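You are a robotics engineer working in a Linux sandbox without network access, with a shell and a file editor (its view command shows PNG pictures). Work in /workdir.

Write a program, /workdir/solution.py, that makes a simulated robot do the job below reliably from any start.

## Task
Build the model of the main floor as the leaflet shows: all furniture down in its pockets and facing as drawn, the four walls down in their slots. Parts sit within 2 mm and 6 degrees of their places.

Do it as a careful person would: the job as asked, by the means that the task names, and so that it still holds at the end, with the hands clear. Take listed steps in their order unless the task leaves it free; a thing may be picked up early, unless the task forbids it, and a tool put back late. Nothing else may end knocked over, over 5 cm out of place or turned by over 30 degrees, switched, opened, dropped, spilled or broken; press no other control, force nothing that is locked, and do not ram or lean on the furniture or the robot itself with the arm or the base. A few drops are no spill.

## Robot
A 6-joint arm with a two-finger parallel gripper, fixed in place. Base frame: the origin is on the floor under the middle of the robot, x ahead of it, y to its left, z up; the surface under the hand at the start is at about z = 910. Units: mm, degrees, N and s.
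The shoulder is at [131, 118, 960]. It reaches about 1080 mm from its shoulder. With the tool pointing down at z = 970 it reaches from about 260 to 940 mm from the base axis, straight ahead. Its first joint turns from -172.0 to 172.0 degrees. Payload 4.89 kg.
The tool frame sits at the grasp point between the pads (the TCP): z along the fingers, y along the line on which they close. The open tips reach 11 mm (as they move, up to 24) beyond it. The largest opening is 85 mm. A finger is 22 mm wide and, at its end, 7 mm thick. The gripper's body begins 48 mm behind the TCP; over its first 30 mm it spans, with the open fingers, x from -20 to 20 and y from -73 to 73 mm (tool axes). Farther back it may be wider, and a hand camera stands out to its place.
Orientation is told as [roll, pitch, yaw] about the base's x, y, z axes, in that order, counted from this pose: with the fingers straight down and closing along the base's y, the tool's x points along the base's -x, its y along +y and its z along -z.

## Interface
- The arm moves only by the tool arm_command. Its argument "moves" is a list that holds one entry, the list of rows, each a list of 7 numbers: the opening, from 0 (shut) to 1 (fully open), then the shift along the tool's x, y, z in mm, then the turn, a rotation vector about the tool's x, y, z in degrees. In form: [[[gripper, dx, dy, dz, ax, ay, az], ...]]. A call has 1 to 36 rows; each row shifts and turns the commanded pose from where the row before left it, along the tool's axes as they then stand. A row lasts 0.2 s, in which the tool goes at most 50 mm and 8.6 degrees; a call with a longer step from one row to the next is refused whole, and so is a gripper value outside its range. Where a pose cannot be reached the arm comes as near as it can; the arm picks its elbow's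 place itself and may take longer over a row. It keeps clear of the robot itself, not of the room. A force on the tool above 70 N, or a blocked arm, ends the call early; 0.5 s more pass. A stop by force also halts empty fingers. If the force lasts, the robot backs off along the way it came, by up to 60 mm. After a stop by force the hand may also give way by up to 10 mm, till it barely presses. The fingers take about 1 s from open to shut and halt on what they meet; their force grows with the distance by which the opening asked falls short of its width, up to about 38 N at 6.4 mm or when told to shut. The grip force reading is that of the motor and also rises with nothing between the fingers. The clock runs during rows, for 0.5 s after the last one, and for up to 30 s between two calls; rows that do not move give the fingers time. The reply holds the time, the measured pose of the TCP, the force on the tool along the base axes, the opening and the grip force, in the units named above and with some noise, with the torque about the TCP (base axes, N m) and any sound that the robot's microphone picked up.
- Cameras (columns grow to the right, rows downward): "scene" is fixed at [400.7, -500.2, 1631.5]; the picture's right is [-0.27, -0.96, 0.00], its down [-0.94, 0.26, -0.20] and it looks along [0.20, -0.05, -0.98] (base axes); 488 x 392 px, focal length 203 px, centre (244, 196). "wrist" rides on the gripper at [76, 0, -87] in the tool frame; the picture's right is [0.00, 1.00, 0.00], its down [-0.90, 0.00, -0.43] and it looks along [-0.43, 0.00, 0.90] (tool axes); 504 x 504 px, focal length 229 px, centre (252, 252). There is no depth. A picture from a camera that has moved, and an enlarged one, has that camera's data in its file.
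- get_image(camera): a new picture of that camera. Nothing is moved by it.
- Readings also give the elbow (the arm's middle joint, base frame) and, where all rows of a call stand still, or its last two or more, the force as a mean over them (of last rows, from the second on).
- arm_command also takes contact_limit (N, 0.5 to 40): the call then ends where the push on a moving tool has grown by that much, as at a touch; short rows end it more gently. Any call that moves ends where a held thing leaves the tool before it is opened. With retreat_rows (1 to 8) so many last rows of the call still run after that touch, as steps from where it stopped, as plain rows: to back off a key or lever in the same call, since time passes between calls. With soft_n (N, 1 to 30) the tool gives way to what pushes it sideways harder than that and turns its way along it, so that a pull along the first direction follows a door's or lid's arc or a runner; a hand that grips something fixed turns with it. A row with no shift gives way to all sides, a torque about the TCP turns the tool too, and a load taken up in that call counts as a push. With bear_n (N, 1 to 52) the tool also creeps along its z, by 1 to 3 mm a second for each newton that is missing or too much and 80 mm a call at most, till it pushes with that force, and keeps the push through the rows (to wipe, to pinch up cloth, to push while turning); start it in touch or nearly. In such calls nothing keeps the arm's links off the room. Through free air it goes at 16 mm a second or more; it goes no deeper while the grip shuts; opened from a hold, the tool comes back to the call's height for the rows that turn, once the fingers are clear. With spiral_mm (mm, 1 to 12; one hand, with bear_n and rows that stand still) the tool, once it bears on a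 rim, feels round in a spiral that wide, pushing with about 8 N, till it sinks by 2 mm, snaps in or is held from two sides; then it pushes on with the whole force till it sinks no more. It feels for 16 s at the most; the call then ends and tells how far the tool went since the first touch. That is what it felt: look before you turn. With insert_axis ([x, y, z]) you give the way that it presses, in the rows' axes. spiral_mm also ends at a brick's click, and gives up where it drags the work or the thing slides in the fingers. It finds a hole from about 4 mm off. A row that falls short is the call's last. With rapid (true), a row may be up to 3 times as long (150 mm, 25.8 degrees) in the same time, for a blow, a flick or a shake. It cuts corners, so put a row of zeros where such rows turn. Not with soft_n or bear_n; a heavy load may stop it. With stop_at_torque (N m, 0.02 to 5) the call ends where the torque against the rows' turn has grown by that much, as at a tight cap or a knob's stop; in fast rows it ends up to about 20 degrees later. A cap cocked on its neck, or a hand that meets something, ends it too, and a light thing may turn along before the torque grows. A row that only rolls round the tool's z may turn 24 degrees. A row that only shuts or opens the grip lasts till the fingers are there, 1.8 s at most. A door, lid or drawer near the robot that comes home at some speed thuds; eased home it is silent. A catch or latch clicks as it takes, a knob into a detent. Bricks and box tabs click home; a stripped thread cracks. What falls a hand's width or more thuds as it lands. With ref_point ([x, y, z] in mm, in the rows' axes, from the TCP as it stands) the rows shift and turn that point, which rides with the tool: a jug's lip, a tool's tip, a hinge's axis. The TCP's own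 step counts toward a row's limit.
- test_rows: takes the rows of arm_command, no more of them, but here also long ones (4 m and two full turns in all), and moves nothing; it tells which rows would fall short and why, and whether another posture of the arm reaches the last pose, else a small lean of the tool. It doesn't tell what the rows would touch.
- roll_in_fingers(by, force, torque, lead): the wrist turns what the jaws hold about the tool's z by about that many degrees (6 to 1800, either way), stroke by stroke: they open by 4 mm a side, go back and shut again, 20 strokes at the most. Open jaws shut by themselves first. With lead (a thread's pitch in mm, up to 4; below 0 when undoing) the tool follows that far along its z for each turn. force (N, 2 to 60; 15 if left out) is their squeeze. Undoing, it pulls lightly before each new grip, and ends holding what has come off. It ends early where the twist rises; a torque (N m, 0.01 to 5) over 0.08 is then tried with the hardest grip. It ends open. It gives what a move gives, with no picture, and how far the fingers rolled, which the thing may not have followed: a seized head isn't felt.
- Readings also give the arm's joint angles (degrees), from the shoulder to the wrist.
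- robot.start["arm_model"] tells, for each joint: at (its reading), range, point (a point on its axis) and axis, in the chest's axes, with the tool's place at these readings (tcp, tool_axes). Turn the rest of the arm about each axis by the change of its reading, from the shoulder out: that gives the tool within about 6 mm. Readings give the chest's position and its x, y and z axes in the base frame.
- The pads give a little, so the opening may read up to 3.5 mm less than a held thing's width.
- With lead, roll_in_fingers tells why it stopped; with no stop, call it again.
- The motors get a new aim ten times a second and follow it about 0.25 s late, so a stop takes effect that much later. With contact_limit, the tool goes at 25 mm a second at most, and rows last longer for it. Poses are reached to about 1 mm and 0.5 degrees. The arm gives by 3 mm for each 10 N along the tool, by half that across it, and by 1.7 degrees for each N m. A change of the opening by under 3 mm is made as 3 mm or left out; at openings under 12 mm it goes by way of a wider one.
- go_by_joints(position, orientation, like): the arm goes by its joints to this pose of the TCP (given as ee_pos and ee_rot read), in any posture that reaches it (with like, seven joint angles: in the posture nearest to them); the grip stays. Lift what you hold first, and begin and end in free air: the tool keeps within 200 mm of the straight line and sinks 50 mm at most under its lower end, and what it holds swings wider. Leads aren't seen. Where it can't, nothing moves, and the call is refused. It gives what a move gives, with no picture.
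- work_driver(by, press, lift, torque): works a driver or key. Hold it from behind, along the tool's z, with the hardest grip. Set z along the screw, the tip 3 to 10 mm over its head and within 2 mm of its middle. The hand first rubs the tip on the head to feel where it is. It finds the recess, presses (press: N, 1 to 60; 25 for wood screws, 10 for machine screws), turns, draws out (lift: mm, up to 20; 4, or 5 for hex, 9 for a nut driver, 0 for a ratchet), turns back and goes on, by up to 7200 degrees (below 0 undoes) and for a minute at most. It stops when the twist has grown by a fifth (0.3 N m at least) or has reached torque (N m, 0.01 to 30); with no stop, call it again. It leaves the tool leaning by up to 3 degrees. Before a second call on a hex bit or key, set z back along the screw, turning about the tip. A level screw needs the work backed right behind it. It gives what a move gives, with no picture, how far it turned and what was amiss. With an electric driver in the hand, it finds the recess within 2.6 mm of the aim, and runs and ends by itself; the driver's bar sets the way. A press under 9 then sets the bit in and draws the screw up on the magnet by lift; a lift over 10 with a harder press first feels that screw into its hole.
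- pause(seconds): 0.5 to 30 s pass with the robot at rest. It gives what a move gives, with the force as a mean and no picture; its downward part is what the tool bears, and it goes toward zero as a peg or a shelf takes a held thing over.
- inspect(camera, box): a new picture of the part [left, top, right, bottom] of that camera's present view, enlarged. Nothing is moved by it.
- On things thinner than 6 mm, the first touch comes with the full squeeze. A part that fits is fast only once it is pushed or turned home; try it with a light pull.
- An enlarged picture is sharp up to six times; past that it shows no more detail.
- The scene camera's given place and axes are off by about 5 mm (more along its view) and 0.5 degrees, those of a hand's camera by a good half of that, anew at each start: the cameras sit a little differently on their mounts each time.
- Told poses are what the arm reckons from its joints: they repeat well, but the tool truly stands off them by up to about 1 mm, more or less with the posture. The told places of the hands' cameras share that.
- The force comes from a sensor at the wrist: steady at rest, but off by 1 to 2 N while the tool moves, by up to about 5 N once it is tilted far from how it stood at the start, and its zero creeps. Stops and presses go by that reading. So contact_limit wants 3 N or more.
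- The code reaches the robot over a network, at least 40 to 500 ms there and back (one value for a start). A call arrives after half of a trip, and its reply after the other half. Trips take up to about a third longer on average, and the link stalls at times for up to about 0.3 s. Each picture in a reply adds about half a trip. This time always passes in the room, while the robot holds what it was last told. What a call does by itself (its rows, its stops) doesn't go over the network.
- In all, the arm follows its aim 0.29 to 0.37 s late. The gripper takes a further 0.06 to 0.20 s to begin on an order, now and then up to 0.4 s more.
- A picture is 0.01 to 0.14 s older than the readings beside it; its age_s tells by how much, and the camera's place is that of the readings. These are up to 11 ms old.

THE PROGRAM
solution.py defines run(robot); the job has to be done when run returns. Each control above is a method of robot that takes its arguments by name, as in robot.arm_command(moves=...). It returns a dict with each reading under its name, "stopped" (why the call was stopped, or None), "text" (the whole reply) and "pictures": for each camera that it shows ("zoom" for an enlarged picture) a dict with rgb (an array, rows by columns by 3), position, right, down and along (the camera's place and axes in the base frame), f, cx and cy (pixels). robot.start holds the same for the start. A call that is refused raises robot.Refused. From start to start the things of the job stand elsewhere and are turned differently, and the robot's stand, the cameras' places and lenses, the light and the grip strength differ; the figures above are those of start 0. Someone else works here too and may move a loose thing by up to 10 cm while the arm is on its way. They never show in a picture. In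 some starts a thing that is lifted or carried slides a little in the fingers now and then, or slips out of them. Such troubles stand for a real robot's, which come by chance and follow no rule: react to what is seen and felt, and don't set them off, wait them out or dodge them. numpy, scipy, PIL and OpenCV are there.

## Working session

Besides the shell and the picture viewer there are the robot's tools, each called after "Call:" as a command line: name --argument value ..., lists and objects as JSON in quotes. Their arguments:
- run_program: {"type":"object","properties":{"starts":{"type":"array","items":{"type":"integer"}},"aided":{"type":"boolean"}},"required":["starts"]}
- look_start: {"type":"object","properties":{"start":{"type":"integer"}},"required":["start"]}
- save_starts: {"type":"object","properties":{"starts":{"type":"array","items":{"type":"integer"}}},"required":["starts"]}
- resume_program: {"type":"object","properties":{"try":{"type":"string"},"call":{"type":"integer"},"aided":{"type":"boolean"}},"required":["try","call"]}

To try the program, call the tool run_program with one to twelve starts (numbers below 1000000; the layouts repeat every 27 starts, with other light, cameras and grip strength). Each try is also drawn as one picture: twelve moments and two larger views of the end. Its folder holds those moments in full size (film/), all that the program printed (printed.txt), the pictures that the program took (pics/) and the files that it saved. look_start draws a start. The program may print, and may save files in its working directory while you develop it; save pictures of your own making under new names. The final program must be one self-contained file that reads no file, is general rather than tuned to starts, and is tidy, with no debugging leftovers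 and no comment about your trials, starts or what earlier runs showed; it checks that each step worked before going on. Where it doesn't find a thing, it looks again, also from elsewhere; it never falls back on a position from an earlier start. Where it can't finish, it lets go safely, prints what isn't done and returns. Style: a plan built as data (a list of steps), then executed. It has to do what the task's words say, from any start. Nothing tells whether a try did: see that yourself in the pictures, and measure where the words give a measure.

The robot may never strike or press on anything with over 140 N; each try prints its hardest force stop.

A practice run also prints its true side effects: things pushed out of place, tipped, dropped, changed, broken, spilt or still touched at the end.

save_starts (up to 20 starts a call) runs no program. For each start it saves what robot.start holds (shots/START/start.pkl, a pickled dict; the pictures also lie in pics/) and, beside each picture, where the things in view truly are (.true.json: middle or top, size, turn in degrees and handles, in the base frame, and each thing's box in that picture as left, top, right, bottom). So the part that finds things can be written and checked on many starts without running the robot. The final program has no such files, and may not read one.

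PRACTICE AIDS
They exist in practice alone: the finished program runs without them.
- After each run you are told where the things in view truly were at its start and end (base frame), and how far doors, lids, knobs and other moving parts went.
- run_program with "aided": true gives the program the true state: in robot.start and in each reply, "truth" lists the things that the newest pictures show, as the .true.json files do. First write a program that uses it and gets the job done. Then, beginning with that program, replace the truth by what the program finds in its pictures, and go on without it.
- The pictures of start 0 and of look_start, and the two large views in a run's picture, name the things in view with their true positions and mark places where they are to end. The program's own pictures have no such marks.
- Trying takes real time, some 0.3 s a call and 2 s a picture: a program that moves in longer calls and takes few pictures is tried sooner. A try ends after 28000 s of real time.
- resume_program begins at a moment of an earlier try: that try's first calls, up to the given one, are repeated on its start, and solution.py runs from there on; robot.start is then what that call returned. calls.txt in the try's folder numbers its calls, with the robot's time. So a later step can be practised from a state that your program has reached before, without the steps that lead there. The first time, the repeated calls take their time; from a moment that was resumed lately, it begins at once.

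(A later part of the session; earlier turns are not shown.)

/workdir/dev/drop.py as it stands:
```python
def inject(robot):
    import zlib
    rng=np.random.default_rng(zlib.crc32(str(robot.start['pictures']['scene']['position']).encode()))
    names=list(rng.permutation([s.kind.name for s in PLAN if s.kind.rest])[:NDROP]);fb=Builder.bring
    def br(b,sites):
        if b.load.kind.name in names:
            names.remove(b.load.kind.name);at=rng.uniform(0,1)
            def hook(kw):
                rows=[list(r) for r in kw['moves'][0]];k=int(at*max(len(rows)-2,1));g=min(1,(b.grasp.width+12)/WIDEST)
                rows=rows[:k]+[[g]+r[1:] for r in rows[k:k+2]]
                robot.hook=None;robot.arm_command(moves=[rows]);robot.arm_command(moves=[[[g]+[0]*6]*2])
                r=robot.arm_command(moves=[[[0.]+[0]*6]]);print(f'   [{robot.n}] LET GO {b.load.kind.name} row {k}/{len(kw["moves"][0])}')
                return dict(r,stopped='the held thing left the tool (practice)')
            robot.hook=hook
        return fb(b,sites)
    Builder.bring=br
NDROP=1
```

View /tmp/a.png

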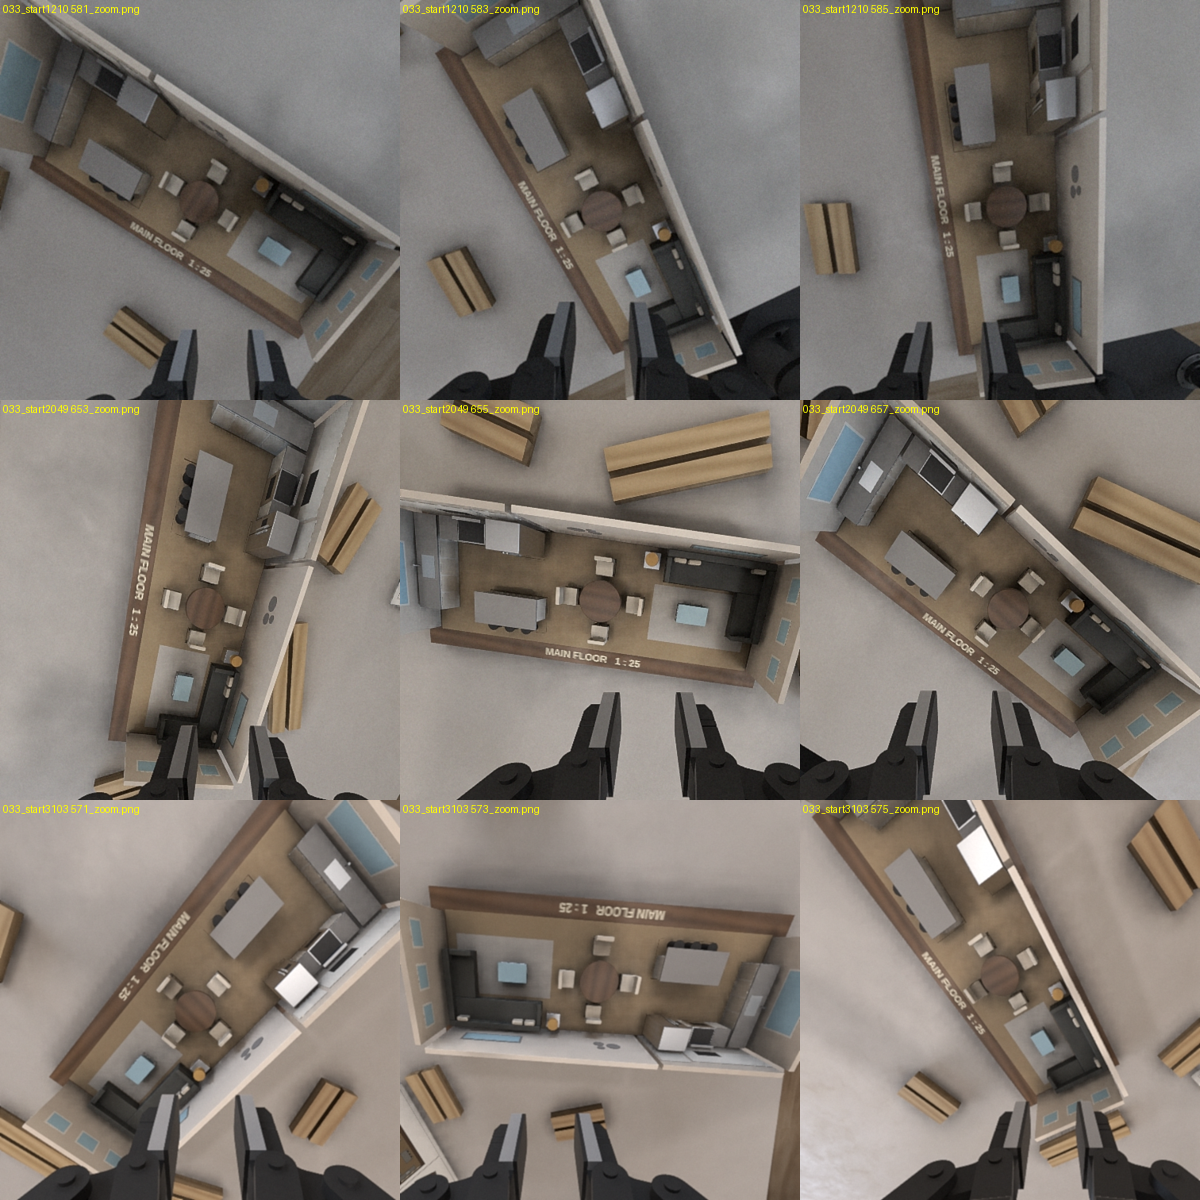

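View /tmp/b.png

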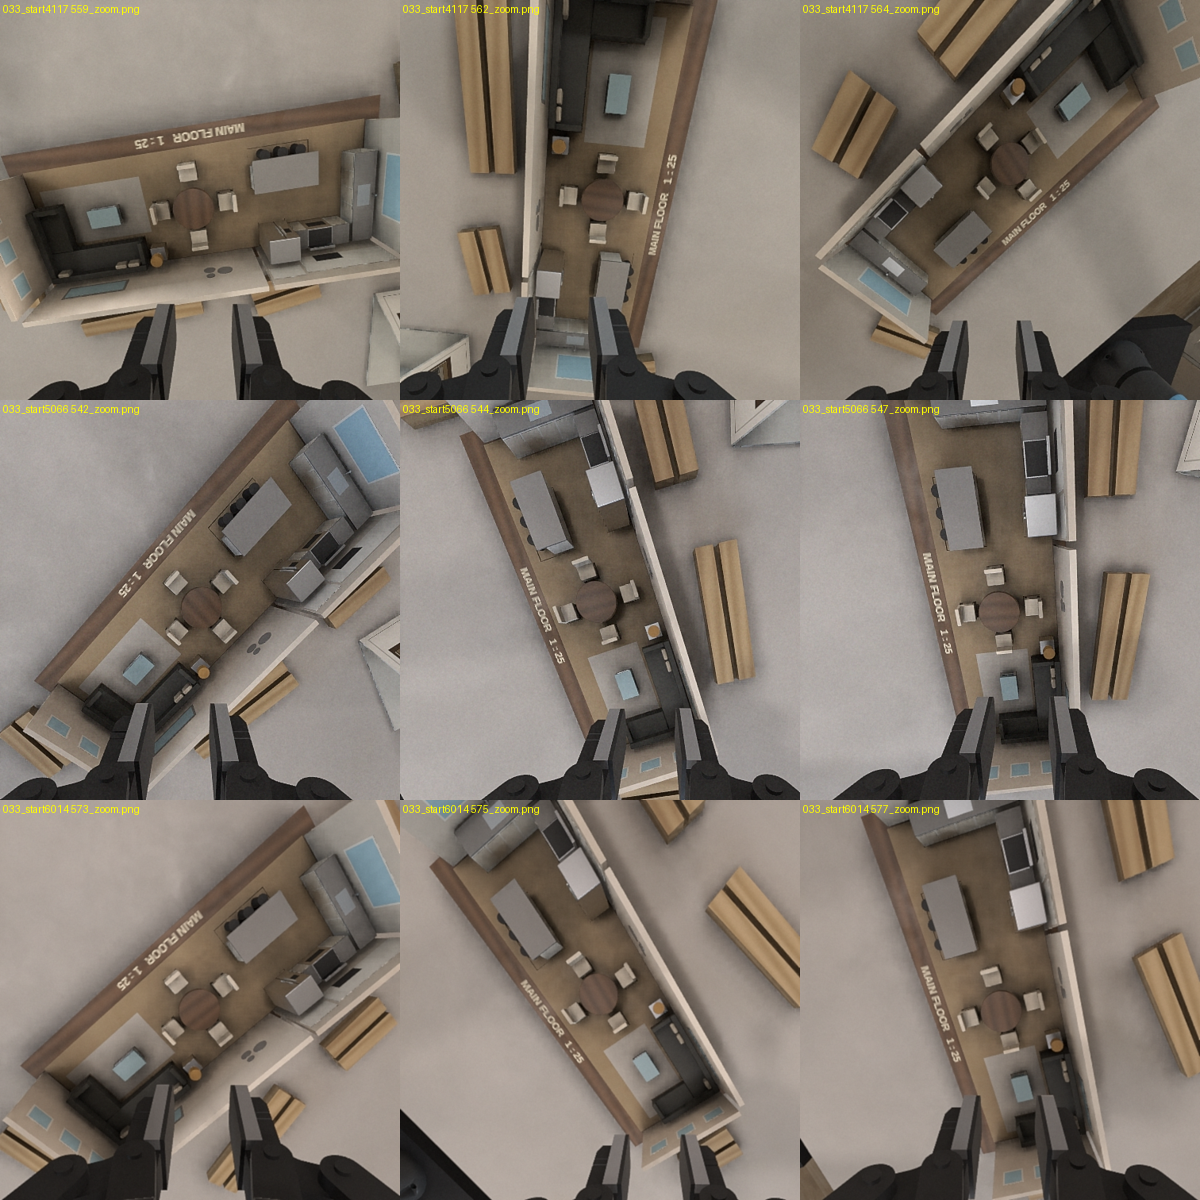

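Call:
run_program --starts '[7021,8107,9188,10810,12161,13519]' --aided false

```text
start 7021: the program ran to its end; ended at 1517 s after 523 calls; force stops 0; side effects: none; picture: runs/034_start7021/film.png
truly, at the start (base frame, mm): model base middle [660.0, -84.0, 920.0], turned -91.0 degrees; model sink counter middle [491.0, 305.0, 935.0], turned 175.0 degrees; model range middle [786.0, 222.0, 935.0], turned -151.0 degrees; model fridge middle [691.0, -490.0, 947.0], turned 112.0 degrees; model island middle [816.0, 342.0, 931.0], turned 84.0 degrees; model dining table middle [680.0, 330.0, 928.0], turned 62.0 degrees; model chair middle [641.0, -468.0, 931.0], turned 71.0 degrees; model chair middle [779.0, -582.0, 931.0], turned 147.0 degrees; model chair middle [910.0, 341.0, 931.0], turned 18.0 degrees; model sofa middle [963.0, -452.0, 929.0], turned -130.0 degrees; model coffee table middle [814.0, -352.0, 921.0], turned -54.0 degrees; model lamp table middle [503.0, -258.0, 933.0], turned 142.0 degrees; model mirror wall middle [841.0, -142.0, 977.0], turned -86.0 degrees; model cupboard wall middle [847.0, 83.0, 977.0], turned -102.0 degrees; model wide window wall middle [632.0, 232.0, 977.0], turned -7.0 degrees; model three window wall middle [615.0, -376.0, 977.0], turned -1.0 degrees
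truly, at the end (base frame, mm): model base middle [660.0, -84.0, 920.0], turned -91.0 degrees; model sink counter middle [681.0, 104.0, 949.0], turned -1.0 degrees; model range middle [719.0, 56.0, 949.0], turned -90.0 degrees; model fridge middle [715.0, 2.0, 961.0], turned -91.0 degrees; model island middle [633.0, 16.0, 945.0], turned -91.0 degrees; model dining table middle [660.0, -92.0, 942.0], turned -1.0 degrees; model chair middle [661.0, -53.0, 945.0], turned -1.0 degrees; model chair middle [660.0, -132.0, 945.0], turned 179.0 degrees; model chair middle [700.0, -92.0, 945.0], turned -91.0 degrees; model chair middle [621.0, -91.0, 945.0], turned 90.0 degrees; model sofa middle [681.0, -223.0, 943.0], turned -91.0 degrees; model coffee table middle [657.0, -202.0, 935.0], turned -91.0 degrees; model lamp table middle [714.0, -147.0, 947.0], turned 179.0 degrees; model mirror wall middle [734.0, -156.0, 979.0], turned -91.0 degrees; model cupboard wall middle [737.0, 47.0, 979.0], turned -91.0 degrees; model wide window wall middle [666.0, 122.0, 979.0], turned -1.0 degrees

start 8107: the program ran to its end; ended at 2769 s after 884 calls; force stops 0; side effects: none; picture: runs/034_start8107/film.png
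truly, at the start (base frame, mm): model base middle [689.0, -60.0, 920.0], turned -88.0 degrees; model sink counter middle [753.0, 390.0, 935.0], turned -94.0 degrees; model range middle [620.0, 407.0, 935.0], turned 39.0 degrees; model fridge middle [478.0, -176.0, 947.0], turned -97.0 degrees; model island middle [815.0, 300.0, 931.0], turned -80.0 degrees; model dining table middle [533.0, 351.0, 928.0], turned -11.0 degrees; model chair middle [449.0, -296.0, 931.0], turned 148.0 degrees; model chair middle [533.0, -16.0, 931.0], turned 8.0 degrees; model chair middle [480.0, 231.0, 931.0], turned 93.0 degrees; model sofa middle [919.0, -499.0, 929.0], turned 157.0 degrees; model coffee table middle [558.0, -315.0, 921.0], turned 39.0 degrees; model lamp table middle [771.0, -454.0, 933.0], turned -171.0 degrees; model mirror wall middle [848.0, -221.0, 977.0], turned -87.0 degrees; model cupboard wall middle [827.0, 4.0, 977.0], turned -92.0 degrees; model wide window wall middle [703.0, 225.0, 977.0], turned 32.0 degrees; model three window wall middle [666.0, -392.0, 977.0], turned 9.0 degrees
truly, at the end (base frame, mm): model base middle [689.0, -59.0, 920.0], turned -88.0 degrees; model sink counter middle [831.0, 246.0, 922.0], turned 8.0 degrees; model range middle [742.0, 82.0, 949.0], turned -88.0 degrees; model fridge middle [740.0, 29.0, 961.0], turned -88.0 degrees; model island middle [657.0, 39.0, 945.0], turned -88.0 degrees; model dining table middle [690.0, -67.0, 942.0], turned -91.0 degrees; model chair middle [691.0, -108.0, 945.0], turned -178.0 degrees; model chair middle [651.0, -69.0, 945.0], turned 92.0 degrees; model chair middle [730.0, -66.0, 945.0], turned -88.0 degrees; model chair middle [689.0, -28.0, 945.0], turned 2.0 degrees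; model sofa middle [716.0, -198.0, 943.0], turned -88.0 degrees; model coffee table middle [691.0, -177.0, 935.0], turned -89.0 degrees; model lamp table middle [746.0, -120.0, 947.0], turned -88.0 degrees; model mirror wall middle [766.0, -128.0, 979.0], turned -88.0 degrees; model cupboard wall middle [760.0, 75.0, 979.0], turned -88.0 degrees; model wide window wall middle [685.0, 146.0, 979.0], turned 2.0 degrees
sink counter: it slipped out of the fingers
island: it slipped out of the fingers
chair: it slipped out of the fingers
chair: it slipped out of the fingers
chair: it is not where it was
sofa: it slipped out of the fingers
Not done: the sink counter of step 2 is not in its place.

start 9188: the program ran to its end; ended at 1749 s after 563 calls; force stops 0; side effects: none; picture: runs/034_start9188/film.png
truly, at the start (base frame, mm): model base middle [624.0, -80.0, 920.0], turned -179.0 degrees; model sink counter middle [573.0, 363.0, 935.0], turned -170.0 degrees; model range middle [682.0, 122.0, 935.0], turned 174.0 degrees; model fridge middle [520.0, -233.0, 947.0], turned 25.0 degrees; model island middle [756.0, 338.0, 931.0], turned -38.0 degrees; model dining table middle [518.0, 232.0, 928.0], turned -22.0 degrees; model chair middle [727.0, -252.0, 931.0], turned -29.0 degrees; model chair middle [709.0, -589.0, 931.0], turned 166.0 degrees; model chair middle [882.0, 168.0, 931.0], turned 77.0 degrees; model sofa middle [543.0, -516.0, 929.0], turned 42.0 degrees; model coffee table middle [614.0, -299.0, 921.0], turned 157.0 degrees; model lamp table middle [866.0, -488.0, 933.0], turned -106.0 degrees; model mirror wall middle [898.0, -205.0, 977.0], turned -96.0 degrees; model cupboard wall middle [904.0, 45.0, 977.0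], turned -84.0 degrees; model wide window wall middle [755.0, 197.0, 977.0], turned 18.0 degrees; model three window wall middle [800.0, -371.0, 977.0], turned 25.0 degrees
truly, at the end (base frame, mm): model base middle [624.0, -80.0, 920.0], turned -179.0 degrees; model sink counter middle [812.0, -96.0, 949.0], turned -89.0 degrees; model range middle [765.0, -136.0, 949.0], turned -180.0 degrees; model fridge middle [711.0, -133.0, 961.0], turned -180.0 degrees; model island middle [724.0, -50.0, 945.0], turned -179.0 degrees; model dining table middle [617.0, -82.0, 942.0], turned -90.0 degrees; model chair middle [617.0, -121.0, 945.0], turned -179.0 degrees; model chair middle [616.0, -42.0, 945.0], turned 1.0 degrees; model chair middle [576.0, -81.0, 945.0], turned 91.0 degrees; model chair middle [657.0, -81.0, 945.0], turned -90.0 degrees; model sofa middle [486.0, -105.0, 943.0], turned -179.0 degrees; model coffee table middle [506.0, -81.0, 935.0], turned -179.0 degrees; model lamp table middle [562.0, -136.0, 947.0], turned -89.0 degrees; model mirror wall middle [554.0, -156.0, 979.0], turned -179.0 degrees; model cupboard wall middle [757.0, -154.0, 979.0], turned -179.0 degrees; model wide window wall middle [831.0, -81.0, 979.0], turned -89.0 degrees

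start 10810: the program ran to its end; ended at 1360 s after 524 calls; force stops 0; side effects: none; picture: runs/034_start10810/film.png
truly, at the start (base frame, mm): model base middle [690.0, -80.0, 920.0], turned -89.0 degrees; model sink counter middle [694.0, 387.0, 935.0], turned 119.0 degrees; model range middle [590.0, 298.0, 935.0], turned 20.0 degrees; model fridge middle [498.0, -193.0, 947.0], turned -140.0 degrees; model island middle [872.0, 295.0, 931.0], turned -91.0 degrees; model dining table middle [563.0, 186.0, 928.0], turned 91.0 degrees; model chair middle [561.0, -381.0, 931.0], turned -34.0 degrees; model chair middle [806.0, 352.0, 931.0], turned -105.0 degrees; model chair middle [762.0, 278.0, 931.0], turned 96.0 degrees; model coffee table middle [676.0, -478.0, 921.0], turned -176.0 degrees; model lamp table middle [571.0, -465.0, 933.0], turned 100.0 degrees; model mirror wall middle [859.0, -191.0, 977.0], turned -87.0 degrees; model cupboard wall middle [950.0, -35.0, 977.0], turned -108.0 degrees; model wide window wall middle [738.0, 196.0, 977.0], turned -8.0 degrees; model three window wall middle [745.0, -349.0, 977.0], turned 10.0 degrees; wall rest middle [738.0, 196.0, 920.0], turned -8.0 degrees
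truly, at the end (base frame, mm): model base middle [690.0, -80.0, 920.0], turned -89.0 degrees; model sink counter middle [705.0, 108.0, 949.0], turned 0.0 degrees; model range middle [744.0, 61.0, 949.0], turned -89.0 degrees; model fridge middle [742.0, 8.0, 961.0], turned -90.0 degrees; model island middle [660.0, 20.0, 945.0], turned -89.0 degrees; model dining table middle [690.0, -88.0, 942.0], turned 91.0 degrees; model chair middle [692.0, -128.0, 945.0], turned -179.0 degrees; model chair middle [731.0, -87.0, 945.0], turned -89.0 degrees; model chair middle [651.0, -88.0, 945.0], turned 91.0 degrees; model chair middle [690.0, -47.0, 945.0], turned 0.0 degrees; model sofa middle [714.0, -218.0, 943.0], turned -90.0 degrees; model coffee table middle [690.0, -198.0, 935.0], turned 91.0 degrees; model lamp table middle [745.0, -141.0, 947.0], turned 91.0 degrees; model mirror wall middle [765.0, -149.0, 979.0], turned -89.0 degrees; model cupboard wall middle [763.0, 53.0, 979.0], turned -89.0 degrees; model wide window wall middle [690.0, 127.0, 979.0], turned 1.0 degrees
truly, parts that move: far island unit drawer slides from 0 (shut) to 475 (open) mm: 0 at the start, 0 to 0 on the way, 0 at the end

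start 12161: the program ran to its end; ended at 1895 s after 623 calls; force stops 0; side effects: none; picture: runs/034_start12161/film.png
truly, at the start (base frame, mm): model base middle [348.0, -529.0, 920.0], turned -134.0 degrees; model sink counter middle [379.0, -304.0, 935.0], turned 62.0 degrees; model range middle [474.0, -92.0, 935.0], turned 74.0 degrees; model fridge middle [72.0, -574.0, 947.0], turned 20.0 degrees; model island middle [711.0, -142.0, 931.0], turned 16.0 degrees; model dining table middle [485.0, -232.0, 928.0], turned 24.0 degrees; model chair middle [19.0, -811.0, 931.0], turned -110.0 degrees; model chair middle [262.0, -833.0, 931.0], turned -167.0 degrees; model chair middle [767.0, -380.0, 931.0], turned -130.0 degrees; model chair middle [554.0, -110.0, 931.0], turned 39.0 degrees; model sofa middle [168.0, -1003.0, 929.0], turned 6.0 degrees; model coffee table middle [-25.0, -687.0, 921.0], turned 102.0 degrees; model lamp table middle [498.0, -816.0, 933.0], turned -153.0 degrees; model mirror wall middle [382.0, -722.0, 977.0], turned -142.0 degrees; model cupboard wall middle [542.0, -560.0, 977.0], turned -131.0 degrees; model wide window wall middle [604.0, -330.0, 977.0], turned -33.0 degrees
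truly, at the end (base frame, mm): model base middle [348.0, -528.0, 920.0], turned -134.0 degrees; model sink counter middle [492.0, -406.0, 949.0], turned -44.0 degrees; model range middle [487.0, -468.0, 949.0], turned -134.0 degrees; model fridge middle [448.0, -503.0, 961.0], turned -134.0 degrees; model island middle [398.0, -437.0, 945.0], turned -134.0 degrees; model dining table middle [344.0, -534.0, 942.0], turned -44.0 degrees; model chair middle [316.0, -563.0, 945.0], turned 136.0 degrees; model chair middle [372.0, -562.0, 945.0], turned -134.0 degrees; model chair middle [371.0, -506.0, 945.0], turned -44.0 degrees; model chair middle [315.0, -507.0, 945.0], turned 46.0 degrees; model sofa middle [268.0, -644.0, 943.0], turned -134.0 degrees; model coffee table middle [266.0, -612.0, 935.0], turned 46.0 degrees; model lamp table middle [345.0, -611.0, 947.0], turned -134.0 degrees; model mirror wall middle [353.0, -631.0, 979.0], turned -134.0 degrees; model cupboard wall middle [495.0, -485.0, 979.0], turned -134.0 degrees; model wide window wall middle [494.0, -382.0, 979.0], turned -44.0 degrees
range: it slipped out of the fingers
island: it slipped out of the fingers
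chair: it slipped out of the fingers
coffee table: it is not where it was

start 13519: the program ran to its end; ended at 1431 s after 512 calls; force stops 0; side effects: none; picture: runs/034_start13519/film.png
truly, at the start (base frame, mm): model base middle [626.0, -124.0, 920.0], turned -83.0 degrees; model sink counter middle [758.0, 324.0, 935.0], turned 145.0 degrees; model range middle [513.0, 330.0, 935.0], turned 155.0 degrees; model fridge middle [776.0, -482.0, 947.0], turned -90.0 degrees; model island middle [389.0, 120.0, 931.0], turned -26.0 degrees; model dining table middle [732.0, 202.0, 928.0], turned -93.0 degrees; model chair middle [868.0, -535.0, 931.0], turned 78.0 degrees; model chair middle [501.0, 200.0, 931.0], turned -90.0 degrees; model sofa middle [891.0, -254.0, 929.0], turned 85.0 degrees; model coffee table middle [551.0, -629.0, 921.0], turned -159.0 degrees; model lamp table middle [520.0, -435.0, 933.0], turned 153.0 degrees; model mirror wall middle [790.0, -223.0, 977.0], turned -88.0 degrees; model cupboard wall middle [835.0, 21.0, 977.0], turned -104.0 degrees; model wide window wall middle [622.0, 162.0, 977.0], turned 19.0 degrees; model three window wall middle [663.0, -413.0, 977.0], turned -3.0 degrees; wall rest middle [663.0, -413.0, 920.0], turned -3.0 degrees
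truly, at the end (base frame, mm): model base middle [626.0, -124.0, 920.0], turned -83.0 degrees; model sink counter middle [620.0, 64.0, 949.0], turned 7.0 degrees; model range middle [664.0, 22.0, 949.0], turned -83.0 degrees; model fridge middle [668.0, -31.0, 961.0], turned -83.0 degrees; model island middle [584.0, -29.0, 945.0], turned -83.0 degrees; model dining table middle [628.0, -132.0, 942.0], turned -83.0 degrees; model chair middle [632.0, -171.0, 945.0], turned -173.0 degrees; model chair middle [588.0, -137.0, 945.0], turned 98.0 degrees; model chair middle [667.0, -127.0, 945.0], turned -83.0 degrees; model chair middle [623.0, -93.0, 945.0], turned 8.0 degrees; model sofa middle [667.0, -259.0, 943.0], turned -83.0 degrees; model coffee table middle [640.0, -241.0, 935.0], turned 98.0 degrees; model lamp table middle [689.0, -179.0, 947.0], turned -172.0 degrees; model mirror wall middle [709.0, -185.0, 979.0], turned -83.0 degrees; model cupboard wall middle [683.0, 17.0, 979.0], turned -83.0 degrees; model wide window wall middle [602.0, 80.0, 979.0], turned 7.0 degrees
```

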